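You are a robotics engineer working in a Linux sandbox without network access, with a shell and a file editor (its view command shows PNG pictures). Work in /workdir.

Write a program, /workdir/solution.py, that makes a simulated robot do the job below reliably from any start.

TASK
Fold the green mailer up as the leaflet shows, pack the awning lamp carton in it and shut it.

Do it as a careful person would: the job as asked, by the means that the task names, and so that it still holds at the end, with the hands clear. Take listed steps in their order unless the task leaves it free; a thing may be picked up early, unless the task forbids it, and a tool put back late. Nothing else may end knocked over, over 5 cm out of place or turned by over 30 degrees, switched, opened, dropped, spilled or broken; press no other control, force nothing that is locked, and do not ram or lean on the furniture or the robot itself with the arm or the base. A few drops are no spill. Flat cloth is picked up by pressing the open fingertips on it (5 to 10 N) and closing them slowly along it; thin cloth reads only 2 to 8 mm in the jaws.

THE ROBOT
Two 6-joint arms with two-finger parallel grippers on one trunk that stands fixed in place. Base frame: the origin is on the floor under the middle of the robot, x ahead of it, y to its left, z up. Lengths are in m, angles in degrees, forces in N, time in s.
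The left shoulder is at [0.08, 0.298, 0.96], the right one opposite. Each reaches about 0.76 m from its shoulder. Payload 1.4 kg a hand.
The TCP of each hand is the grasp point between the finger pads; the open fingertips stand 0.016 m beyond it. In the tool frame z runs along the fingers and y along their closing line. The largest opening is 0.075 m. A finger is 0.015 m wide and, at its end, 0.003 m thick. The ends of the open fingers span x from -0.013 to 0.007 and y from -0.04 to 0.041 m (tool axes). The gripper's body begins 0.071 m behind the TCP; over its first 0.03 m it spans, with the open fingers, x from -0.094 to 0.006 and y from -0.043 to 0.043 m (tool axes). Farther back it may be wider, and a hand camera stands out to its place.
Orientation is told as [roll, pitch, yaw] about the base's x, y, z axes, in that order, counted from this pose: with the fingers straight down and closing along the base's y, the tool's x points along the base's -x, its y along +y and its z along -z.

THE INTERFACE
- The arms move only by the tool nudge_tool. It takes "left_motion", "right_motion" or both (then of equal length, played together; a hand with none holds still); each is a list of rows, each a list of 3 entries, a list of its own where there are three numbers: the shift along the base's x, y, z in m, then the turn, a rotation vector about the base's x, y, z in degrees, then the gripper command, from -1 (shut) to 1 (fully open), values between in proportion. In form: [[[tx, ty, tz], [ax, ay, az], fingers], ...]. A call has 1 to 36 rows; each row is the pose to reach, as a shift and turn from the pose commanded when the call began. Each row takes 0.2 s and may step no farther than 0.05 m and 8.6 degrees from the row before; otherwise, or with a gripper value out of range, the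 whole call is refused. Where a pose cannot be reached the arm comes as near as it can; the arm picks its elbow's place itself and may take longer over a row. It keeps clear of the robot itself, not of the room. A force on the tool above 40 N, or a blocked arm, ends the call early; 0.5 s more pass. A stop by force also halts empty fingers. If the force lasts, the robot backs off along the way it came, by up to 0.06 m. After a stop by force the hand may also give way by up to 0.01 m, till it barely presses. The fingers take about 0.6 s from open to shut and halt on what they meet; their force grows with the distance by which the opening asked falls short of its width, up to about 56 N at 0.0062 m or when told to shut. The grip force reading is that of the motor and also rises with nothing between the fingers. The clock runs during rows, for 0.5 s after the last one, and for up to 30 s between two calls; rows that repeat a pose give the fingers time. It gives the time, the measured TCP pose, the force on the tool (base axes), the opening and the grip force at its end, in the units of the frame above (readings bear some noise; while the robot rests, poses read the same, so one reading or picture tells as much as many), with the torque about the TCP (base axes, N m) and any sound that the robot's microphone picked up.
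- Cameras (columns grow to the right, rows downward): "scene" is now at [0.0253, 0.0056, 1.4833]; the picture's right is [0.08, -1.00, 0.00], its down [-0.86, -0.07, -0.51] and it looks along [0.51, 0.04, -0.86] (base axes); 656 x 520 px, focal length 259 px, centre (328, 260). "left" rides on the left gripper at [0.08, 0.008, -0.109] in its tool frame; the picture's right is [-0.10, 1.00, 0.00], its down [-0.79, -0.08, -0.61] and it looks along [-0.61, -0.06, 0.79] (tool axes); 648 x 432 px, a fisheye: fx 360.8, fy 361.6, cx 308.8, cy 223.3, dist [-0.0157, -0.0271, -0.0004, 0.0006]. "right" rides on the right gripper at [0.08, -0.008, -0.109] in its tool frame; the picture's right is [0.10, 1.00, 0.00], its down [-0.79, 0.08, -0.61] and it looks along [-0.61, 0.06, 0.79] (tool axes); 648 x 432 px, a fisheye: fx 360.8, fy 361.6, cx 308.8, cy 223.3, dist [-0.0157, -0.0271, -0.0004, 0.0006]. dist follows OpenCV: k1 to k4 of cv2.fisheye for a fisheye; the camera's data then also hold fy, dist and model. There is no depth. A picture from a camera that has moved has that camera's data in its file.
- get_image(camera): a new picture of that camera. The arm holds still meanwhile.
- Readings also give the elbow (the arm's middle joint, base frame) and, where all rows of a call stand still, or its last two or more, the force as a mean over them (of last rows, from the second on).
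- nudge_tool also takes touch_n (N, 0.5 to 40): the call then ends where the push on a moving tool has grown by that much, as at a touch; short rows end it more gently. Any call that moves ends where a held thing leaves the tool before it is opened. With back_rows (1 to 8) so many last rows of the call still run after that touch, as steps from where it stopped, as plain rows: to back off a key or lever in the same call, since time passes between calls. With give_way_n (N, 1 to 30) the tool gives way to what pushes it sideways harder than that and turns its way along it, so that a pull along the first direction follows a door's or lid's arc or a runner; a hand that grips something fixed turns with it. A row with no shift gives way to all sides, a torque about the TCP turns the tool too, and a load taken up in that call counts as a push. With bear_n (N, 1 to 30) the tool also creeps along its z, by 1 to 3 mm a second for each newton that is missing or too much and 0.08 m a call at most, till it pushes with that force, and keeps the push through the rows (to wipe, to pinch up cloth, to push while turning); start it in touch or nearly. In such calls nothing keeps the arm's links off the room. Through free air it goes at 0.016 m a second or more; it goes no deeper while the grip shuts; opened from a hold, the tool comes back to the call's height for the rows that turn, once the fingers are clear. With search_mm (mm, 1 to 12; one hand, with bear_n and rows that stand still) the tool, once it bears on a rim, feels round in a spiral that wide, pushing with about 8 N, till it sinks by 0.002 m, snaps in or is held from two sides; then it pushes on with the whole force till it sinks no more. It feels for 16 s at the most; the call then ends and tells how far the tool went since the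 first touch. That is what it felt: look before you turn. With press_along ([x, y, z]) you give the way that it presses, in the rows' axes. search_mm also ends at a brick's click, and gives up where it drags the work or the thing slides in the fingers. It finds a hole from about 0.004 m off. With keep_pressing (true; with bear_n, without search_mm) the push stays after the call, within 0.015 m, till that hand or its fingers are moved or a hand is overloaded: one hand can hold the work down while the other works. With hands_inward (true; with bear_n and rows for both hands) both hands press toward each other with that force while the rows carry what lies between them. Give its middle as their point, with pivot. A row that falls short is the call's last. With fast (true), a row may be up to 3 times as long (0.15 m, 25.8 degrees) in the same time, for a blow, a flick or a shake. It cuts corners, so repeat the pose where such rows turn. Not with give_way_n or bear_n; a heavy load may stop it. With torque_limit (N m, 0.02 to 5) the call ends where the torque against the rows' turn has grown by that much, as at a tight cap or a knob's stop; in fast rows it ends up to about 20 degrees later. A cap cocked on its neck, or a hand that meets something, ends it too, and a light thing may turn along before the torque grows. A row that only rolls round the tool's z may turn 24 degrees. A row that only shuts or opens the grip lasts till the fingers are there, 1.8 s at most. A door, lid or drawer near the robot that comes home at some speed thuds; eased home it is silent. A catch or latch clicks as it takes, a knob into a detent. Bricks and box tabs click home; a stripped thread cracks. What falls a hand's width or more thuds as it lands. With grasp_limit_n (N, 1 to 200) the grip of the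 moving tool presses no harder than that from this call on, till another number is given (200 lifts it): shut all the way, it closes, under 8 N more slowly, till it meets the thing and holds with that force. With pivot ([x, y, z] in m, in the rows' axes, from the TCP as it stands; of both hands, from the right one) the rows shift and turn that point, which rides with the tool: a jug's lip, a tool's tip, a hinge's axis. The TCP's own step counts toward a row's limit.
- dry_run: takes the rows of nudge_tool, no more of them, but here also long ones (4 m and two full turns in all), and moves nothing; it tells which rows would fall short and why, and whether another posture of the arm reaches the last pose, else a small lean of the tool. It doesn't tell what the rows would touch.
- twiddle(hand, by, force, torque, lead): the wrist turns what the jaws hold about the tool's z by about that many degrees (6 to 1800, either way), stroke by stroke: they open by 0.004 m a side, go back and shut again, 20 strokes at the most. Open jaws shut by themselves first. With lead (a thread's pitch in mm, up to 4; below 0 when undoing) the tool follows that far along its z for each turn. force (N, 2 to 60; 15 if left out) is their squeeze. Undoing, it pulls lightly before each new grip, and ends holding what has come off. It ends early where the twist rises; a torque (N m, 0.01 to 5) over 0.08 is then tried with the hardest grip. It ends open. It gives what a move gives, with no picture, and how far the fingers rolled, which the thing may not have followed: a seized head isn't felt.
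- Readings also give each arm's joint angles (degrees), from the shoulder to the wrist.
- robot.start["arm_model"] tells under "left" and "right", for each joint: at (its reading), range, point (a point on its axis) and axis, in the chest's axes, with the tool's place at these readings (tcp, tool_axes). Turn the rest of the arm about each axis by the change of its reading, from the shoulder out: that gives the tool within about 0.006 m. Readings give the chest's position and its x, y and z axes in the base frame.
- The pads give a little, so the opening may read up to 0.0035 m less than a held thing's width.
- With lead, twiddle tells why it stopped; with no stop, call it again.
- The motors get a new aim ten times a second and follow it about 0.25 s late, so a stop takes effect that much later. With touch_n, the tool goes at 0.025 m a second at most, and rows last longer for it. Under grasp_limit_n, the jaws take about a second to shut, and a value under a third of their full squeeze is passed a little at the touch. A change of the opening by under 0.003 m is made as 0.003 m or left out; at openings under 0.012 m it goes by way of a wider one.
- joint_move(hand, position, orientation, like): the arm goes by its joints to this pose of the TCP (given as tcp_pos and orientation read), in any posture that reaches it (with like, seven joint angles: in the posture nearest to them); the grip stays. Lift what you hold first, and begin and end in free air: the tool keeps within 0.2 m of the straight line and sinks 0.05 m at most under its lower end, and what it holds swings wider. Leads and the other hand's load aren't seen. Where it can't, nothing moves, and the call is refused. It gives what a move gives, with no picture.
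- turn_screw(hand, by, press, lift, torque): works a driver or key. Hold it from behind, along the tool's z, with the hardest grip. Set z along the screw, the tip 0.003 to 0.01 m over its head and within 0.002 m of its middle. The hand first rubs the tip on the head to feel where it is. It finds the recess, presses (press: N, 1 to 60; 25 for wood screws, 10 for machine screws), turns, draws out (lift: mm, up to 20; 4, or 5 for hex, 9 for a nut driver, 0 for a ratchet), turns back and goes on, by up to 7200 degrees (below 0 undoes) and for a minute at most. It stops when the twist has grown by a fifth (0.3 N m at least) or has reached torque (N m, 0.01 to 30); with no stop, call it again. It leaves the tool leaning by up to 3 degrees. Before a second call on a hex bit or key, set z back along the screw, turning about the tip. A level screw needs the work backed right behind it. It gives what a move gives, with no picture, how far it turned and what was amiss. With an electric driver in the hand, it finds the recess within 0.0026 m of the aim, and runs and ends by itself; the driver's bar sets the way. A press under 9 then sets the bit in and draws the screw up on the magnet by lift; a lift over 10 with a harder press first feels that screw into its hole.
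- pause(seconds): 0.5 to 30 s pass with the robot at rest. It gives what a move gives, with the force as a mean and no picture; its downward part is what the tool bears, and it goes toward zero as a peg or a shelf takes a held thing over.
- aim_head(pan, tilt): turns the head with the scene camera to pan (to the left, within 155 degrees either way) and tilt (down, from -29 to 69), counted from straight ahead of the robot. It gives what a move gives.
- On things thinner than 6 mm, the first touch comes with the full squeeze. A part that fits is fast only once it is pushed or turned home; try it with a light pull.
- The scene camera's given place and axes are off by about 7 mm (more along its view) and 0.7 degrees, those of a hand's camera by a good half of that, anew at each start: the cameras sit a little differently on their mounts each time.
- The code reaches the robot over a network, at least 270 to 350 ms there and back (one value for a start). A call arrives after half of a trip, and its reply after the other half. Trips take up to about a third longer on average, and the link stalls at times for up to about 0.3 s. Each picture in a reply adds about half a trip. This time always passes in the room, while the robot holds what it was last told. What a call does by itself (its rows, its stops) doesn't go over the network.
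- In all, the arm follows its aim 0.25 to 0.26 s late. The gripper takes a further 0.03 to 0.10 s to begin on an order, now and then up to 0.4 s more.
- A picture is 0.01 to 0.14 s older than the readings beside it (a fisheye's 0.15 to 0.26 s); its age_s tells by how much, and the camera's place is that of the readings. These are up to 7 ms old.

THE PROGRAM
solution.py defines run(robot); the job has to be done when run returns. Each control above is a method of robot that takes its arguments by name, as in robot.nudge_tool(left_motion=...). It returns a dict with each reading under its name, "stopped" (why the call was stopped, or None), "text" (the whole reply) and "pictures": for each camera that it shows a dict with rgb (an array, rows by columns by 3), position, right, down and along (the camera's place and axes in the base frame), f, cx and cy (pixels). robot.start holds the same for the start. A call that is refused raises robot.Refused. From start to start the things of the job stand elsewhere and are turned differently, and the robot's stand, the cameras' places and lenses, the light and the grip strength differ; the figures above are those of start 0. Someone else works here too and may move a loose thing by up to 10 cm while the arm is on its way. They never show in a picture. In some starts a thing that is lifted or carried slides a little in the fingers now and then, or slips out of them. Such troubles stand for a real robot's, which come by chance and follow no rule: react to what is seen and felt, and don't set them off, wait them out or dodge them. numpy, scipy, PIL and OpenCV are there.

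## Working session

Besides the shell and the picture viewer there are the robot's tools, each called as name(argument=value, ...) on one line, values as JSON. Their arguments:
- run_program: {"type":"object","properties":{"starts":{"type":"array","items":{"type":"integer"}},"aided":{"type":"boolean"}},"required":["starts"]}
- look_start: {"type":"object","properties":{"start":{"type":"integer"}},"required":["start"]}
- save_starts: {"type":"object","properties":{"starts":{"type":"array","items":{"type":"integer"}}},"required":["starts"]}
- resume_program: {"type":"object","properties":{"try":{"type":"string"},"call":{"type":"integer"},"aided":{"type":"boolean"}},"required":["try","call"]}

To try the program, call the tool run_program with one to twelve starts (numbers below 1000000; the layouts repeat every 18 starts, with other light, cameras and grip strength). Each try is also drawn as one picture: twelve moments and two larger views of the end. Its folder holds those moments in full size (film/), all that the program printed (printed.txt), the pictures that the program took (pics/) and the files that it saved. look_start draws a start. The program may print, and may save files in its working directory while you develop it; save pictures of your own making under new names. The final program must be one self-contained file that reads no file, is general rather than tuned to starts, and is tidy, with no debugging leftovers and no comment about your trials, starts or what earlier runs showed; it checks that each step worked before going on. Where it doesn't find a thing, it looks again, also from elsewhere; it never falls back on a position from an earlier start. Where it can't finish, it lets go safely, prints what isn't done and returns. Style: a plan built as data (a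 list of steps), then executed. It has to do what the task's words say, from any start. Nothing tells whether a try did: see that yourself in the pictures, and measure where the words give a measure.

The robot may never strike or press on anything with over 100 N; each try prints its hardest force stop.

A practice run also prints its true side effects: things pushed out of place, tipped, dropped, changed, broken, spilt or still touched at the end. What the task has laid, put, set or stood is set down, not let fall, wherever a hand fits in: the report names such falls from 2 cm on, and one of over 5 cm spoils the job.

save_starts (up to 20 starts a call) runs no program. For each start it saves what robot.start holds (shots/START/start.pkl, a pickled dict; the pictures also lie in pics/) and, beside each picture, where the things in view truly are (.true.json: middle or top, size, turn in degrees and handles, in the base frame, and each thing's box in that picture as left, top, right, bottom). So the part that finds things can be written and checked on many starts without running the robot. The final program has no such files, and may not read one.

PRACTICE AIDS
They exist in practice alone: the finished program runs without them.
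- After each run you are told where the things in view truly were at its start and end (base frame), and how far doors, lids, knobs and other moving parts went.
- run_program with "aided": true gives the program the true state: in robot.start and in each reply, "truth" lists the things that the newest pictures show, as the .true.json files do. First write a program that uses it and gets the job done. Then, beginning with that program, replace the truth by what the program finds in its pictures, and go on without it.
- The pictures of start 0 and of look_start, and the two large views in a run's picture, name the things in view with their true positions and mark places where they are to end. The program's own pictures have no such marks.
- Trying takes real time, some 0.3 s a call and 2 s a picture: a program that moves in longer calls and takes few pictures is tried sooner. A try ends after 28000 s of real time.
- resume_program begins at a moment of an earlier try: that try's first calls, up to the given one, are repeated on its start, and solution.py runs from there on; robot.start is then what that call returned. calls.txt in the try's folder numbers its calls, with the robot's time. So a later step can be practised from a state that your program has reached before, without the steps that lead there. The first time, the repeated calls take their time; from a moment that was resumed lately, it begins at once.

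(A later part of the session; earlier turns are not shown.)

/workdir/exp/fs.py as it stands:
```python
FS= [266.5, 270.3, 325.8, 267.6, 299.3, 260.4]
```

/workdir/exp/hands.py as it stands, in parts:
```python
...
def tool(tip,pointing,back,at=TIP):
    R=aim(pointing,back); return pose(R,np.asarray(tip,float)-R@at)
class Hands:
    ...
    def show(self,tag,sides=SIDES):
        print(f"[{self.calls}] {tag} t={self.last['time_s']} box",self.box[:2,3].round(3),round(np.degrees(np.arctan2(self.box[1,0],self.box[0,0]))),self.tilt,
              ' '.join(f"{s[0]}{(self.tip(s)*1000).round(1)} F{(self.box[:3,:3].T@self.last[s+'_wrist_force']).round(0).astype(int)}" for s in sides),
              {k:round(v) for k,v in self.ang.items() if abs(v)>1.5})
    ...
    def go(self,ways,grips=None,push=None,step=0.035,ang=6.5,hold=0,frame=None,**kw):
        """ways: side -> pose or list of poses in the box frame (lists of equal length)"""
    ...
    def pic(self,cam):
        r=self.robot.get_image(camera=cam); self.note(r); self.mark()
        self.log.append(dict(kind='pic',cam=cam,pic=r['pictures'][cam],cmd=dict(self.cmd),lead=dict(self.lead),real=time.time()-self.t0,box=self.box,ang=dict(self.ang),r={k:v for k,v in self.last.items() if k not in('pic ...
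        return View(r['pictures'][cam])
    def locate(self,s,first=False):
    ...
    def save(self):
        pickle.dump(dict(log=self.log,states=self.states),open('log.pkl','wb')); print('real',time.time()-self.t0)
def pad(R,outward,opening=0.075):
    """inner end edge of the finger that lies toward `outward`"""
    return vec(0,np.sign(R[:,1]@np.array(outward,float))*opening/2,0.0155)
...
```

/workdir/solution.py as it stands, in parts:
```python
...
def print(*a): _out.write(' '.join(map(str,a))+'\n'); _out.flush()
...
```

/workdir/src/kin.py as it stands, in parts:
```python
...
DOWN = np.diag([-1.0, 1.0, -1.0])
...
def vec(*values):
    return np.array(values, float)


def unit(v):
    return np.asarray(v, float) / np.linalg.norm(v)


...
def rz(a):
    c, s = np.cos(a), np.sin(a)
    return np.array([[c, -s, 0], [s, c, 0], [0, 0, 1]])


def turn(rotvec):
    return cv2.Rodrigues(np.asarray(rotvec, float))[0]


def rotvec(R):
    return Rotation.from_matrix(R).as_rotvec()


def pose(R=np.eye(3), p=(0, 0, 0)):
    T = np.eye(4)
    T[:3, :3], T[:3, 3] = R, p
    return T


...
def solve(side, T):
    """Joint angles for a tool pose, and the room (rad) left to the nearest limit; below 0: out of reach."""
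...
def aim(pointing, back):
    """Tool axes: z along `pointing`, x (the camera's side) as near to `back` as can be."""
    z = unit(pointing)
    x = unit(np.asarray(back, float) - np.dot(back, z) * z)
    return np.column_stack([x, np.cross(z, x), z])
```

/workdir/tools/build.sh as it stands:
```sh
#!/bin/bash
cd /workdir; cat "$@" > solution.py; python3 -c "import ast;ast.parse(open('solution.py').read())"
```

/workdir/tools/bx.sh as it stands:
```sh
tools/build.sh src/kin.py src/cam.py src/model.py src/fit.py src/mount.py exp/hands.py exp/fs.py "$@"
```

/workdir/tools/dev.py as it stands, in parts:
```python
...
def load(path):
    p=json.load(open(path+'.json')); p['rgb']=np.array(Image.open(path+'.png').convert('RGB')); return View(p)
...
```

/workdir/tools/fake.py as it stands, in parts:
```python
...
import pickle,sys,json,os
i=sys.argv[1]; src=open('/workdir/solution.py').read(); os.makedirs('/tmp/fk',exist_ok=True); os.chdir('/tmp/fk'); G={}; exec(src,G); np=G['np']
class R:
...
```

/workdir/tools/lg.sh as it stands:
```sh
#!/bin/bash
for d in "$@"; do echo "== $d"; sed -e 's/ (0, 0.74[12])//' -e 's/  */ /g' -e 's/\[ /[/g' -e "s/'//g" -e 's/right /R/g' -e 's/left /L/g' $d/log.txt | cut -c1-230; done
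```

```bash
cd /workdir; tools/lg.sh runs/008_start* | cut -c1-330
```

```text
== runs/008_start13
[0.307 0.184]
TEXT [Rhand out of reach, approached as far as the arm can: row 22 (row 22: joint 6 at its end (1 is at the shoulder); short by 0.003 m and 8.0 degrees)]
TEXT ["Rhand out of reach, approached as far as the arm can: row 3 (row 3: the arm would meet the robots body; short by 0.028 m and 4.0 degrees)"]
locate R107 0.54 [-1.8 1.9 -1.4 3. 1.5 0.3] tip moved [14.8 7.5 -8.6]
locate L175 0.38 [2.2 0.1 0.1 0. 1.7 1.6] tip moved [-2.4 0.4 -1.4]
TEXT ["Rhand out of reach, approached as far as the arm can: row 1 (row 1: the arm would meet the robots body; short by 0.023 m and 2.0 degrees)"]
locate R109 0.56 [-1.7 1.9 -1.6 3.2 1.6 0.6] tip moved [-0.2 0.1 0.6]
[6] low t=9.7 box [0.307 0.184] -85 l[-58.7 -88.7 77.5] F[0 0 1] r[183.8 -80.2 101.1] F[2 -2 0] {}
TEXT ["Lhand out of reach, approached as far as the arm can: row 1 (row 1: the arm would meet the robots body; short by 0.003 m and 1.0 degrees)", "Rhand out of reach, approached as far as the arm can: row 1 (row 1: the arm would 
[7] down t=11.3 box [0.307 0.184] -85 l[-56.3 -85.1 76.7] F[0 1 1] r[183.6 -80.2 101.1] F[2 -2 0] {}
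TEXT [Rhand out of reach, approached as far as the arm can: row 2 (row 2: joint 6 at its end (1 is at the shoulder); short by 0.011 m and 1.0 degrees)]
[8] in t=12.5 box [0.307 0.184] -85 l[-56.4 -85.2 76.6] F[-1 1 1] r[158.2 -67.4 113.5] F[4 -3 -1] {}
[9] phi 12 t=14.0 box [0.307 0.184] -85 l[-56.5 -85.3 76.5] F[-2 0 2] r[144.7 -58.8 138.9] F[1 0 -2] {}
[10] phi 25 t=15.4 box [0.307 0.184] -85 l[-56.5 -85.4 76.5] F[0 1 2] r[145.1 -62.5 146.7] F[1 1 -3] {}
TEXT [Rhand out of reach, approached as far as the arm can: row 4 (row 4: joint 6 at its end (1 is at the shoulder); short by 0.005 m and 1.0 degrees)]
[11] phi 40 t=17.1 box [0.307 0.184] -85 l[-56.5 -85.5 76.4] F[-1 2 3] r[146.2 -63.4 151.3] F[1 -1 -2] {}
TEXT [Rhand out of reach, approached as far as the arm can: row 4 (row 4: joint 6 at its end (1 is at the shoulder); short by 0.005 m and 1.0 degrees)]
[12] phi 55 t=18.7 box [0.307 0.184] -85 l[-56.6 -85.6 76.3] F[-2 1 2] r[149.3 -65.4 154.5] F[4 -2 -1] {}
TEXT [Rhand out of reach, approached as far as the arm can: row 1 (row 1: joint 6 at its end (1 is at the shoulder); short by 0.005 m and 1.0 degrees)]
[13] push 75 t=19.8 box [0.307 0.184] -85 l[-56.5 -85.8 76.3] F[0 0 2] r[149.3 -65. 151. ] F[3 -1 -1] {}
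[14] release t=21.4 box [0.307 0.184] -85 l[-56.5 -85.9 76.2] F[-1 0 2] r[178.5 -61.2 119.6] F[-3 2 0] {}
TEXT [Rhand out of reach, approached as far as the arm can: row 5 (row 5: joint 6 at its end (1 is at the shoulder); short by 0.007 m and 0.0 degrees)]
[15] push 100 t=23.3 box [0.307 0.184] -85 l[-56.6 -86. 76.1] F[-1 0 1] r[141.8 -61.3 152.9] F[4 -2 -1] {}
[16] release t=24.9 box [0.307 0.184] -85 l[-56.6 -86.1 76.1] F[0 0 2] r[179.1 -59.4 142.7] F[-3 3 0] {}
TEXT [Rhand out of reach, approached as far as the arm can: row 6 (row 6: joint 6 at its end (1 is at the shoulder); short by 0.011 m and 0.0 degrees)]
[17] push 125 t=27.0 box [0.307 0.184] -85 l[-56.7 -86.3 76. ] F[-1 1 1] r[136.9 -61.3 147.9] F[3 -2 -2] {}
[18] release t=28.7 box [0.307 0.184] -85 l[-56.7 -86.2 75.8] F[-1 1 1] r[167.6 -50.9 157.1] F[-3 3 0] {}
TEXT [Rhand out of reach, approached as far as the arm can: row 6 (row 6: joint 6 at its end (1 is at the shoulder); short by 0.012 m and 1.0 degrees)]
[19] push 150 t=30.8 box [0.307 0.184] -85 l[-56.8 -86.3 75.8] F[0 0 2] r[129.3 -59.4 141.9] F[5 -3 0] {}
[20] release t=32.4 box [0.307 0.184] -85 l[-56.9 -86.5 75.7] F[-2 1 1] r[155.4 -47.6 165.3] F[-3 3 0] {}
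[21] later t=36.5 box [0.307 0.184] -85 l[-57. -86.6 75.6] F[-1 1 1] r[156.1 -48.2 164.9] F[-4 3 1] {}
[23] pics t=36.5 box [0.307 0.184] -85 l[-57. -86.6 75.6] F[-1 1 1] r[156.1 -48.2 164.9] F[-4 3 1] {}
real 95.6967842578888
== runs/008_start14
[0.248 0.164]
locate L160 0.42 [-1.1 -3.6 2.3 -2.8 0.2 2. ] tip moved [5.5 5.5 1.4]
locate R123 0.43 [0.2 -0.4 1.8 -1.5 1.4 -2.3] tip moved [4.7 2.8 -4.3]
[5] down t=8.6 box [0.248 0.164] -89 l[-124.2 -13.4 7.6] F[5 -5 24] r[161.2 -3.9 2.1] F[-1 -1 9] {}
[6] dragged t=12.0 box [0.29 0.088] -84 l[-107.2 -13.1 11.9] F[-7 -3 12] r[189.1 12.7 0.8] F[-6 1 6] {}
[8] up t=13.9 box [0.29 0.086] -84 l[-125.6 3.3 71.6] F[2 3 0] r[148. 1.1 65.7] F[-1 2 -2] {}
TEXT ["Rhand out of reach, approached as far as the arm can: row 6 (row 6: the arm would meet the robots body; short by 0.017 m and 2.0 degrees)"]
locate R124 0.48 [-0. -0.4 1.9 -1.6 1.9 -2. ] tip moved [1.3 1.9 -0.3]
locate L184 0.36 [-1.6 -2.6 2.5 -3.2 -1.1 1.4] tip moved [-2.6 -0.9 -4.8]
TEXT ["Rhand out of reach, approached as far as the arm can: row 1 (row 1: the arm would meet the robots body; short by 0.025 m and 2.0 degrees)"]
locate R135 0.57 [0.1 -0.2 1.7 -1.4 1.9 -1.7] tip moved [-0.5 -0.7 0.1]
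[13] low t=18.2 box [0.29 0.086] -84 l[-39.6 18.5 52.8] F[-5 -3 6] r[104.3 -113.9 63.5] F[4 6 -2] {}
TEXT ["Rhand out of reach, approached as far as the arm can: row 1 (row 1: the arm would meet the robots body; short by 0.007 m and 0.0 degrees)"]
[14] down t=19.8 box [0.29 0.086] -84 l[-42.8 16. 44.1] F[-4 1 2] r[101.5 -115.2 64.3] F[3 4 -1] {}
TEXT [Rhand out of reach, approached as far as the arm can: row 2 (row 2: the arm would meet the other arm; short by 0.02 m and 3.0 degrees)]
[15] in t=21.0 box [0.29 0.086] -84 l[-43.6 15.2 43.3] F[-4 0 2] r[98.9 -113.9 64.4] F[6 -2 -2] {}
[16] phi 12 t=22.4 box [0.29 0.086] -84 l[-40.9 19.7 44.5] F[-1 1 2] r[63.6 -98.2 100.1] F[-1 1 -2] {}
[17] phi 25 t=23.8 box [0.29 0.086] -84 l[-40.3 21. 44.9] F[-3 0 2] r[57.2 -92.8 109.9] F[0 0 -4] {}
TEXT [Rhand out of reach, approached as far as the arm can: row 4 (row 4: the arm would meet the other arm; short by 0.004 m and 0.0 degrees)]
[18] phi 40 t=25.5 box [0.29 0.086] -84 l[-40.2 20.9 44.8] F[-2 0 3] r[61.6 -92.5 114.5] F[-2 -1 -2] {}
TEXT [Rhand out of reach, approached as far as the arm can: row 2 (row 2: the arm would meet the other arm; short by 0.006 m and 1.0 degrees)]
[19] phi 55 t=26.7 box [0.29 0.086] -84 l[-40.3 20.8 44.8] F[-2 1 2] r[61.8 -92.4 114.7] F[0 0 -3] {}
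TEXT [Rhand out of reach, approached as far as the arm can: row 3 (row 3: the arm would meet the other arm; short by 0.008 m and 3.0 degrees)]
[20] push 90 t=28.1 box [0.29 0.086] -84 l[-40.2 20.7 44.7] F[-2 0 2] r[56.8 -96.8 115.6] F[4 -4 -1] {}
TEXT ["Rhand out of reach, approached as far as the arm can: row 4 (row 4: the arm would meet the robots body; short by 0.014 m and 1.0 degrees)"]
[21] release t=29.8 box [0.29 0.086] -84 l[-40.2 20.6 44.7] F[-1 0 1] r[54.4 -121.6 98.6] F[-4 4 0] {}
TEXT [Rhand out of reach, approached as far as the arm can: row 5 (row 5: the arm would meet the other arm; short by 0.005 m and 0.0 degrees)]
[22] push 120 t=31.6 box [0.29 0.086] -84 l[-40.1 20.5 44.6] F[-1 0 1] r[52.9 -95.7 120.1] F[2 -1 -2] {}
[23] release t=33.2 box [0.29 0.086] -84 l[-40.1 20.1 44.5] F[-1 0 3] r[50.9 -130.3 124.1] F[-4 3 1] {}
[24] later t=37.3 box [0.29 0.086] -84 l[-40.1 19.9 44.4] F[-1 0 2] r[50.2 -129.7 124.8] F[-5 3 1] {}
[26] pics t=37.3 box [0.29 0.086] -84 l[-40.1 19.9 44.4] F[-1 0 2] r[50.2 -129.7 124.8] F[-5 3 1] {}
real 133.59703373908997
== runs/008_start4
[0.422 0.079]
NO ROOM R[28. 12. 32. -44. 0. 163.] -0.7891082509700782
0.9879739284515381 {stopped: None, text: every row is in reach, every row is in reach: , truth: [{name: green mailer, centre: [0.422, 0.079, 0.741], size: [0.216, 0.133, 0.003], yaw: -110.0, tilt: 0, foot_top_z: [0.74, 0.743]}, {n
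1.1161024570465088 {stopped: None, text: every row is in reach, every row is in reach: , truth: [{name: green mailer, centre: [0.422, 0.079, 0.741], size: [0.216, 0.133, 0.003], yaw: -110.0, tilt: 0, foot_top_z: [0.74, 0.743]}, {n
0.7836246490478516 {stopped: None, text: Rhand would fall short: row 5, 6 (row 5: joint 4 at its end (1 is at the shoulder); short by 0.018 m and 0.0 degrees; no clear posture reaches the last pose from here; it does with the tool
real 54.29217886924744
== runs/008_start7
[0.347 0.2 ]
locate R220 0.53 [1.2 -0. 0. -0. 3.3 -0.7] tip moved [2.6 1.6 -0.9]
locate L185 0.35 [-1.4 1.4 -1.8 1.3 -2. 6.1] tip moved [2.2 9. 2. ]
locate R151 0.69 [1.1 -0.1 0.1 -0.1 3.2 -0.7] tip moved [-0.2 0.3 0.2]
[5] low t=7.5 box [0.347 0.2 ] -88 l[-81.3 -6.1 3.1] F[0 0 4] r[248.9 -2.6 15.9] F[0 -1 2] {}
[6] down t=9.8 box [0.347 0.2 ] -88 l[-81. -6.7 1.7] F[2 0 16] r[246.6 -4.3 1.2] F[1 1 6] {}
[7] in t=11.2 box [0.347 0.2 ] -88 l[-81. -6.7 1.6] F[2 0 16] r[235. -3.3 1.7] F[6 -5 3] {}
[8] phi 5 t=12.9 box [0.347 0.2 ] -88 l[-80.9 -6.6 1.6] F[2 0 16] r[234.9 -2.6 7.8] F[2 0 -3] {Router: 2}
[9] phi 12 t=14.7 box [0.347 0.2 ] -88 l[-80.9 -6.6 1.6] F[1 0 16] r[233.6 -3.1 21.8] F[3 0 -4] {Rinner: 3, Rtop: 3, Router: 5}
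[10] phi 20 t=16.3 box [0.347 0.2 ] -88 l[-80.9 -6.6 1.6] F[2 0 16] r[230. -2.9 37.4] F[3 0 -2] {Rinner: 6, Rtop: 6, Router: 9}
[11] phi 30 t=18.2 box [0.347 0.2 ] -88 l[-80.9 -6.5 1.6] F[3 -1 16] r[216. -3.3 57.9] F[0 0 -3] {}
[12] phi 40 t=20.1 box [0.347 0.2 ] -88 l[-80.9 -6.5 1.6] F[3 -1 15] r[195.7 2.3 80.6] F[3 -3 -1] {}
[13] phi 50 t=22.0 box [0.347 0.2 ] -88 l[-80.9 -6.5 1.5] F[3 -2 16] r[179.3 2. 100.2] F[6 -6 -1] {}
[14] phi 60 t=23.9 box [0.347 0.2 ] -88 l[-80.9 -6.5 1.5] F[2 -1 16] r[163.9 1.4 112.3] F[6 -7 -1] {}
[15] phi 75 t=26.2 box [0.347 0.2 ] -88 l[-80.9 -6.5 1.5] F[1 -1 16] r[136.2 0.2 121.5] F[8 -7 -2] {}
NO ROOM R[50. 71. -76. -2. -7. 48.] -0.2721262277851557
[16] phi 90 t=28.5 box [0.347 0.2 ] -88 l[-80.9 -6.5 1.5] F[2 -1 16] r[109.5 -1. 121.1] F[5 -3 -1] {}
[18] off t=30.9 box [0.347 0.2 ] -88 l[-80.9 -6.5 1.6] F[1 -1 16] r[225.3 -6.6 90.1] F[-4 6 0] {}
[19] off t=30.9 box [0.347 0.2 ] -88 l[-80.9 -6.5 1.6] F[1 -1 16] r[225.3 -6.6 90.1] F[-4 6 0] {}
real 139.57154178619385
```

```bash
cd /workdir; ls runs/008_start4/pics/*.png; python3 - <<'E'
from PIL import Image
import glob
fs=sorted(glob.glob('runs/008_start4/pics/*_left.png'))[1:]
W=Image.new('RGB',(1296,864))
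for k,f in enumerate(fs[:4]): W.paste(Image.open(f).convert('RGB').point(lambda v:int(255*(v/255)**0.6)),(k%2*648,k//2*432))
W.save('out/m1.png')
E
grep -o "would fall short.*truth" runs/008_start4/log.txt | cut -c1-900
```

```text
runs/008_start4/pics/000_left.png
runs/008_start4/pics/000_right.png
runs/008_start4/pics/000_scene.png
runs/008_start4/pics/003_left.png
runs/008_start4/pics/004_scene.png
runs/008_start4/pics/006_left.png
runs/008_start4/pics/007_scene.png
runs/008_start4/pics/010_left.png
runs/008_start4/pics/011_scene.png
runs/008_start4/pics/013_left.png
runs/008_start4/pics/014_scene.png
would fall short: row 5, 6 (row 5: joint 4 at its end (1 is at the shoulder); short by 0.018 m and 0.0 degrees; no clear posture reaches the last pose from here; it does with the tool turned by [10.0, -11.0, 0.0] degrees about the base axes)', 'right hand would fall short': 'row 5, 6 (row 5: joint 4 at its end (1 is at the shoulder); short by 0.018 m and 0.0 degrees; no clear posture reaches the last pose from here; it does with the tool turned by [10.0, -11.0, 0.0] degrees about the base axes)', 'truth
```

View /workdir/out/m1.png

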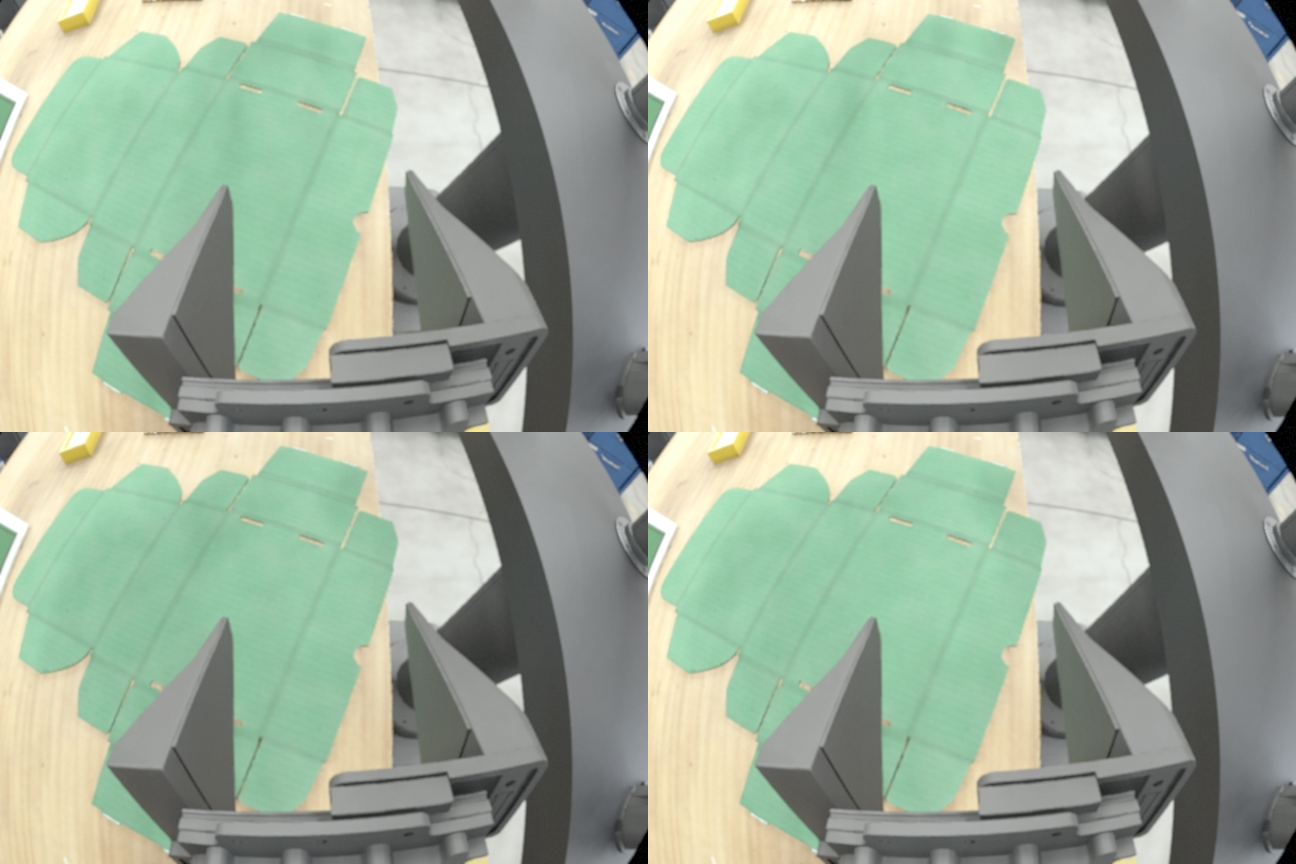

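```bash
cd /workdir; for d in runs/008*; do echo $d; stat -c '%y %n' $d/solution.py $d/log.pkl $d/film.png $d/pics/000_scene.png $d/log.txt| cut -c12-19,36-; done; python3 - <<'E'
import pickle,glob
for d in sorted(glob.glob('runs/008*')):
    L=pickle.load(open(d+'/log.pkl','rb'))['log']
    print(d,[(l['kind'][0],round(l['r']['time_s'],1),round(l['real'])) for l in L])
E
```

```text
runs/008_start13
17:28:40 runs/008_start13/solution.py
17:30:17 runs/008_start13/log.pkl
00:00:00 runs/008_start13/film.png
00:00:00 runs/008_start13/pics/000_scene.png
17:30:17 runs/008_start13/log.txt
runs/008_start14
17:28:40 runs/008_start14/solution.py
17:30:55 runs/008_start14/log.pkl
00:00:00 runs/008_start14/film.png
00:00:00 runs/008_start14/pics/000_scene.png
17:30:55 runs/008_start14/log.txt
runs/008_start4
17:28:35 runs/008_start4/solution.py
17:29:31 runs/008_start4/log.pkl
00:00:00 runs/008_start4/film.png
00:00:00 runs/008_start4/pics/000_scene.png
17:29:31 runs/008_start4/log.txt
runs/008_start7
17:28:41 runs/008_start7/solution.py
17:31:01 runs/008_start7/log.pkl
00:00:00 runs/008_start7/film.png
00:00:00 runs/008_start7/pics/000_scene.png
17:31:01 runs/008_start7/log.txt
runs/008_start13 [('m', 5.9, 15), ('m', 7.3, 19), ('p', 7.3, 22), ('p', 7.3, 26), ('m', 9.7, 29), ('p', 9.7, 32), ('m', 11.3, 35), ('m', 12.5, 38), ('m', 14.0, 41), ('m', 15.4, 45), ('m', 17.1, 48), ('m', 18.7, 52), ('m', 19.8, 54), ('m', 21.4, 58), ('m', 23.3, 62), ('m', 24.9, 67), ('m', 27.0, 71), ('m', 28.7, 75), ('m', 30.8, 79), ('m', 32.4, 83), ('m', 36.5, 91), ('p', 36.5, 94), ('p', 36.5, 96)]
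runs/008_start14 [('m', 4.4, 10), ('p', 4.4, 13), ('p', 4.4, 17), ('m', 7.2, 22), ('m', 8.6, 30), ('m', 12.0, 54), ('p', 12.0, 57), ('m', 13.9, 64), ('m', 16.2, 70), ('p', 16.2, 73), ('p', 16.2, 76), ('m', 18.2, 79), ('p', 18.2, 82), ('m', 19.8, 86), ('m', 21.0, 90), ('m', 22.4, 93), ('m', 23.8, 96), ('m', 25.5, 100), ('m', 26.7, 103), ('m', 28.1, 106), ('m', 29.8, 111), ('m', 31.6, 116), ('m', 33.2, 120), ('m', 37.3, 129), ('p', 37.3, 132), ('p', 37.3, 134)]
runs/008_start4 [('m', 5.7, 14), ('p', 5.7, 17), ('p', 5.7, 19), ('m', 7.8, 22), ('p', 7.8, 24), ('p', 7.8, 26), ('m', 13.8, 37), ('p', 13.8, 40), ('p', 13.8, 42), ('m', 17.3, 47), ('p', 17.3, 50), ('p', 17.3, 51)]
runs/008_start7 [('m', 4.3, 10), ('p', 4.3, 13), ('p', 4.3, 17), ('m', 7.5, 22), ('p', 7.5, 26), ('m', 9.8, 37), ('m', 11.2, 45), ('m', 12.9, 57), ('m', 14.7, 66), ('m', 16.3, 76), ('m', 18.2, 86), ('m', 20.1, 93), ('m', 22.0, 98), ('m', 23.9, 106), ('m', 26.2, 115), ('m', 28.5, 125), ('p', 28.5, 128), ('m', 30.9, 137), ('p', 30.9, 140)]
```

save_starts(starts=[25,43,61,79,97])

```text
shots/25: start.pkl, pics/000_scene.true.json, pics/000_right.true.json, pics/000_left.true.json
shots/43: start.pkl, pics/000_scene.true.json, pics/000_right.true.json, pics/000_left.true.json
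shots/61: start.pkl, pics/000_scene.true.json, pics/000_right.true.json, pics/000_left.true.json
shots/79: start.pkl, pics/000_scene.true.json, pics/000_right.true.json, pics/000_left.true.json
shots/97: start.pkl, pics/000_scene.true.json, pics/000_right.true.json, pics/000_left.true.json
```

```bash
cd /workdir; python3 - <<'E'
import json
print('FS=',{i:json.load(open(f'shots/{i}/pics/000_scene.json'))['f'] for i in (4,22,40,58,76,94,7,25,43,61,79,97)},file=open('exp/fs.py','w'))
print(open('exp/fs.py').read())
E
cat > exp/e6.py <<'E'
up=vec(0,0,1)
def ready(H,s,hinge,out,L,back,hold,tilt=10,lean=(0,0,0),N=14):
    hinge=vec(*hinge); out=vec(*out); o='left' if s=='right' else 'right'
    def T(r,z,t=tilt):
        a=np.radians(t); pr=-np.sin(a)*out-np.cos(a)*up+vec(*lean); H.at[s]=pad(aim(pr,back),out)
        return tool(hinge+out*r+up*z,pr,back,H.at[s])
    H.go({s:T(L+0.01,0.08),o:pose(hold[:3,:3],hold[:3,3]+[0,0,0.08])},{o:1,s:1})
    H.locate(s,True); H.locate(o,True)
    H.go({s:T(L+0.008,0.02),o:hold},step=0.02)
    H.go({o:hold},push={o:(0,0,-N)},hold=2)
    H.locate(s); H.show('low')
    return T,out
def scoop(H,s,T,out,L,t,F,D,phis,Ft=1.5,step=0.005):
    H.go({s:[T(L+0.007,0.012,t),T(L+0.005,0.004,t)]},push={s:(0,0,0)},step=0.015)
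    H.go({s:T(L+0.004,0,t)},push={s:(0,0,-2)},step=0.005)
    H.go({s:T(L,0,t)},push={s:-F*out-2*up},step=0.002); H.show(f'in t={t} F={F} D={D}',[s])
    if D: H.go({s:T(L,0,t)},push={s:-F*out-D*up},hold=2); H.show('press',[s])
    at=0
    for phi in phis:
        p=np.radians(phi); H.go({s:[T(L*np.cos(a),L*np.sin(a),t) for a in np.linspace(at,p,4)[1:]]},push={s:-F*(out*np.cos(p)+up*np.sin(p))+Ft*(up*np.cos(p)-out*np.sin(p))},step=step); H.show(f'phi {phi}',[s]); at=p
    return L*np.sin(p)
def bends(H,s,T,L,z,name,phis,r=0.05):
    P=lambda phi,r=r: T(r*np.cos(np.radians(phi)),r*np.sin(np.radians(phi))+0.001,25)
    H.go({s:[T(L+0.015,z),T(L+0.015,0.01,25)]},push={s:(0,0,0)},step=0.015); H.show('off',[s])
    at=H.ang[name]-25
    H.go({s:[T(L+0.012,0.001,25)]},step=0.005); H.go({s:P(0)},step=0.005); H.show('under',[s]); H.pic(s); at=0
    for phi in phis:
        H.go({s:[P(a) for a in np.linspace(at,phi,6)[1:]]},step=0.012); H.show(f'push {phi}',[s])
        at=phi-50; H.go({s:[P(a) for a in np.linspace(phi,at,3)[1:]]},step=0.015); H.show('release',[s])
    H.go({s:P(at)},hold=20); H.show('later',[s]); H.pic(s); H.pic('scene')
def rnd(g,s,side,tcp,tilt):
    while True:
        R=turn(np.radians(g.uniform(0,tilt))*unit(vec(*g.normal(size=2),0)))@rz(g.uniform(-np.pi,np.pi))@DOWN
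        T=pose(R,tcp())
        if solve(side,T)[1]>0.05: return T
def rows(H,side,Ts,g):
    C=H.cmd[side]; return [[(T[:3,3]-C[:3,3]).tolist(),np.degrees(rotvec(T[:3,:3]@C[:3,:3].T)).tolist(),g] for T in Ts]
def shifted(T,d): return pose(T[:3,:3],T[:3,3]+d)
def probes(H,kind,seed,grip):
    g=np.random.default_rng(seed); out=[]; t0=time.time(); I=np.eye(4)
    H.go({'left':tool([0.36,0.3,0.9],(0,0,-1),(-1,0,0)),'right':tool([0.36,-0.3,0.9],(0,0,-1),(-1,0,0))},{'left':grip,'right':grip},frame=I,hold=3)
    while time.time()-t0<230:
        if kind=='body':
            T=rnd(g,0,'right',lambda:vec(0.36,g.uniform(-0.4,0.0),g.uniform(0.74,0.86)),65); W={'right':[shifted(T,(-0.007*k,0,0)) for k in range(34)]}
        else:
            A=rnd(g,0,'left',lambda:vec(g.uniform(0.3,0.45),g.uniform(0.02,0.1),g.uniform(0.76,0.86)),55)
            T=rnd(g,0,'right',lambda:vec(A[0,3]+g.uniform(-0.08,0.08),A[1,3]-0.3,g.uniform(0.76,0.86)),55); W={'right':[shifted(T,(0,0.009*k,0)) for k in range(34)],'left':[A]*34}
        if solve('right',W['right'][20])[1]<0.03: continue
        try: r=H.robot.dry_run(**{s+'_motion':rows(H,s,W[s],grip) for s in W})['text']
        except Exception as e: r='ERR '+str(e)
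        out.append((kind,grip,W,r))
    pickle.dump(out,open('probes.pkl','wb')); print(len(out)); [print(o[3][:300]) for o in out[:4]]
def main(H):
    f=H.robot.start['pictures']['scene']['f']; v=min(FS,key=lambda k:abs(FS[k]-f)); print('variant',v)
    if v==4:
        I=np.eye(4); Z=vec(0,0,0); d=unit(vec(0.55,-0.8,0)); n=vec(0.8,0.55,0)
        for b,g in [(-n,1),(-d,1),(-n,-1),(d-0.5*n,-1)]:
            H.go({'left':tool([0.30,0.12,0.91],d-0.1*up,(0,0,-1),Z),'right':tool([0.43,-0.10,0.81],(0,0,-1),b,Z)},{'right':g},frame=I,hold=2); H.pic('left')
        probes(H,'body',v,1.0)
    if v==22: probes(H,'body',v,-1.0)
    if v==40: probes(H,'arm',v,1.0)
    if v==58: probes(H,'arm',v,-1.0)
    hold=lambda u,v: tool([u,v,0.003],(-0.46,0.33,-0.8),(0.46,-0.33,0))
    if v in (7,25,43):
        L=0.0624; T,out=ready(H,'left',(-0.105,0.093,0),(-1,0,0),L,(0,-1,0),hold(0.02,0.09),N=20)
        z=scoop(H,'left',T,out,L,*{7:(10,6,0),25:(4,8,14),43:(-8,8,0)}[v],(20,40),Ft=2.5,step=0.008)
        bends(H,'left',T,L,z,'left back ear',(60,90,115,140))
    if v in (61,79):
        L=0.131; T,out=ready(H,'left',(-0.1083,0,0),(-1,0,0),L,(0,-1,0),hold(0.0,0.0),N=20)
        for p in {61:[(4,3,14),(-10,3,0),(12,3,14)],79:[(0,2,0),(-20,3,0),(30,3,14)]}[v]:
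            z=scoop(H,'left',T,out,L,*p,(12,22,32,45),Ft=1.5,step=0.008)
            H.go({'left':[T(L+0.015,z),T(L+0.015,0.02)]},push={'left':(0,0,0)}); H.show('off',['left'])
E
tools/bx.sh exp/e6.py; for i in 7 43 61 79 4; do python3 tools/fake.py $i 2>&1 | cut -c1-200 | head -5 & done; wait
```

```text
FS= {4: 266.5, 22: 270.3, 40: 325.8, 58: 267.6, 76: 299.3, 94: 260.4, 7: 287.8, 25: 269.6, 43: 267.7, 61: 271.6, 79: 280.6, 97: 271.5}

variant 43
ocate right 0 inf [0. 0. 0. 0. 0. 0.] tip moved [0. 0. 0.]
] phi 12 t=12.8 box [0.347 0.2  ] -88 (0, 0.741) l[-229.4    2.8   35.4] F[ 0  0 -1] {}
real 2.634197473526001
 ['[31] off t=49.1 box [0.347 0.2  ] -88 (0, 0.741) l[-252.4   -5.8   12.7] F[ 0  0 -1] {}\n']
variant 43
ocate left 0 inf [0. 0. 0. 0. 0. 0.] tip moved [0. 0. 0.]
real 2.8101694583892822
2 t=41.5 box [0.347 0.2  ] -88 (0, 0.741) l[-216.4   -0.7   39.6] F[ 0  0 -1] {}
real 2.634197473526001
variant 43
real 3.10262131690979
 ['[32] off t=49.0 box [0.347 0.2  ] -88 (0, 0.741) l[-257.8   -6.5   12.5] F[0 0 0] {}\n']
variant 43
real 3.3044636249542236
ess t=39.9 box [0.347 0.2  ] -88 (0, 0.741) l[-212.5  -14.5  -24.5] F[0 0 0] {}
real 3.10262131690979
 ['[32] off t=49.0 box [0.347 0.2  ] -88 (0, 0.741) l[-257.8   -6.5   12.5] F[0 0 0] {}\n']
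```

```bash
cd /workdir; sed -i "s#'/tmp/fk'#'/tmp/fk'+i#g" tools/fake.py; sed 's/<230/<1/' -i solution.py; for i in 4 40 7 61; do python3 tools/fake.py $i 2>&1 | grep -v locate| cut -c1-200 | head -8; done; tools/bx.sh exp/e6.py
```

```text
variant 4
NO ROOM left [ -18.    0.   89. -172.   38.    4.] -0.07649455026308871
NO ROOM left [ -18.    0.   89. -172.   38.    4.] -0.0764945502630896
NO ROOM left [ -18.    0.   89. -172.   38.    4.] -0.0764945502630896
NO ROOM left [ -18.    0.   89. -172.   38.    4.] -0.0764945502630896
3141
ERR 'R' object has no attribute 'dry_run'
ERR 'R' object has no attribute 'dry_run'
variant 40
1850
ERR 'R' object has no attribute 'dry_run'
ERR 'R' object has no attribute 'dry_run'
ERR 'R' object has no attribute 'dry_run'
ERR 'R' object has no attribute 'dry_run'
real 2.002716541290283
 []
variant 7
real 1.0919244289398193
 ['[24] later t=40.5 box [0.347 0.2  ] -88 (0, 0.741) l[-106.8   96.1   56.9] F[-1  1 -1] {}\n']
variant 61
real 1.0672650337219238
 ['[32] off t=49.0 box [0.347 0.2  ] -88 (0, 0.741) l[-257.8   -6.5   12.5] F[0 0 0] {}\n']
```

```bash
cd /workdir; sed -i 's/tool(\[0.30,0.12,0.91\],d-0.1\*up/tool([0.36,0.07,0.92],d-0.2*up/; s/tool(\[0.43,-0.10,0.81\]/tool([0.45,-0.14,0.80]/' exp/e6.py; tools/bx.sh exp/e6.py; sed 's/<230/<0.1/' -i solution.py; python3 tools/fake.py 4 | grep NO;  tools/bx.sh exp/e6.py
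```

```text
(no output)
```

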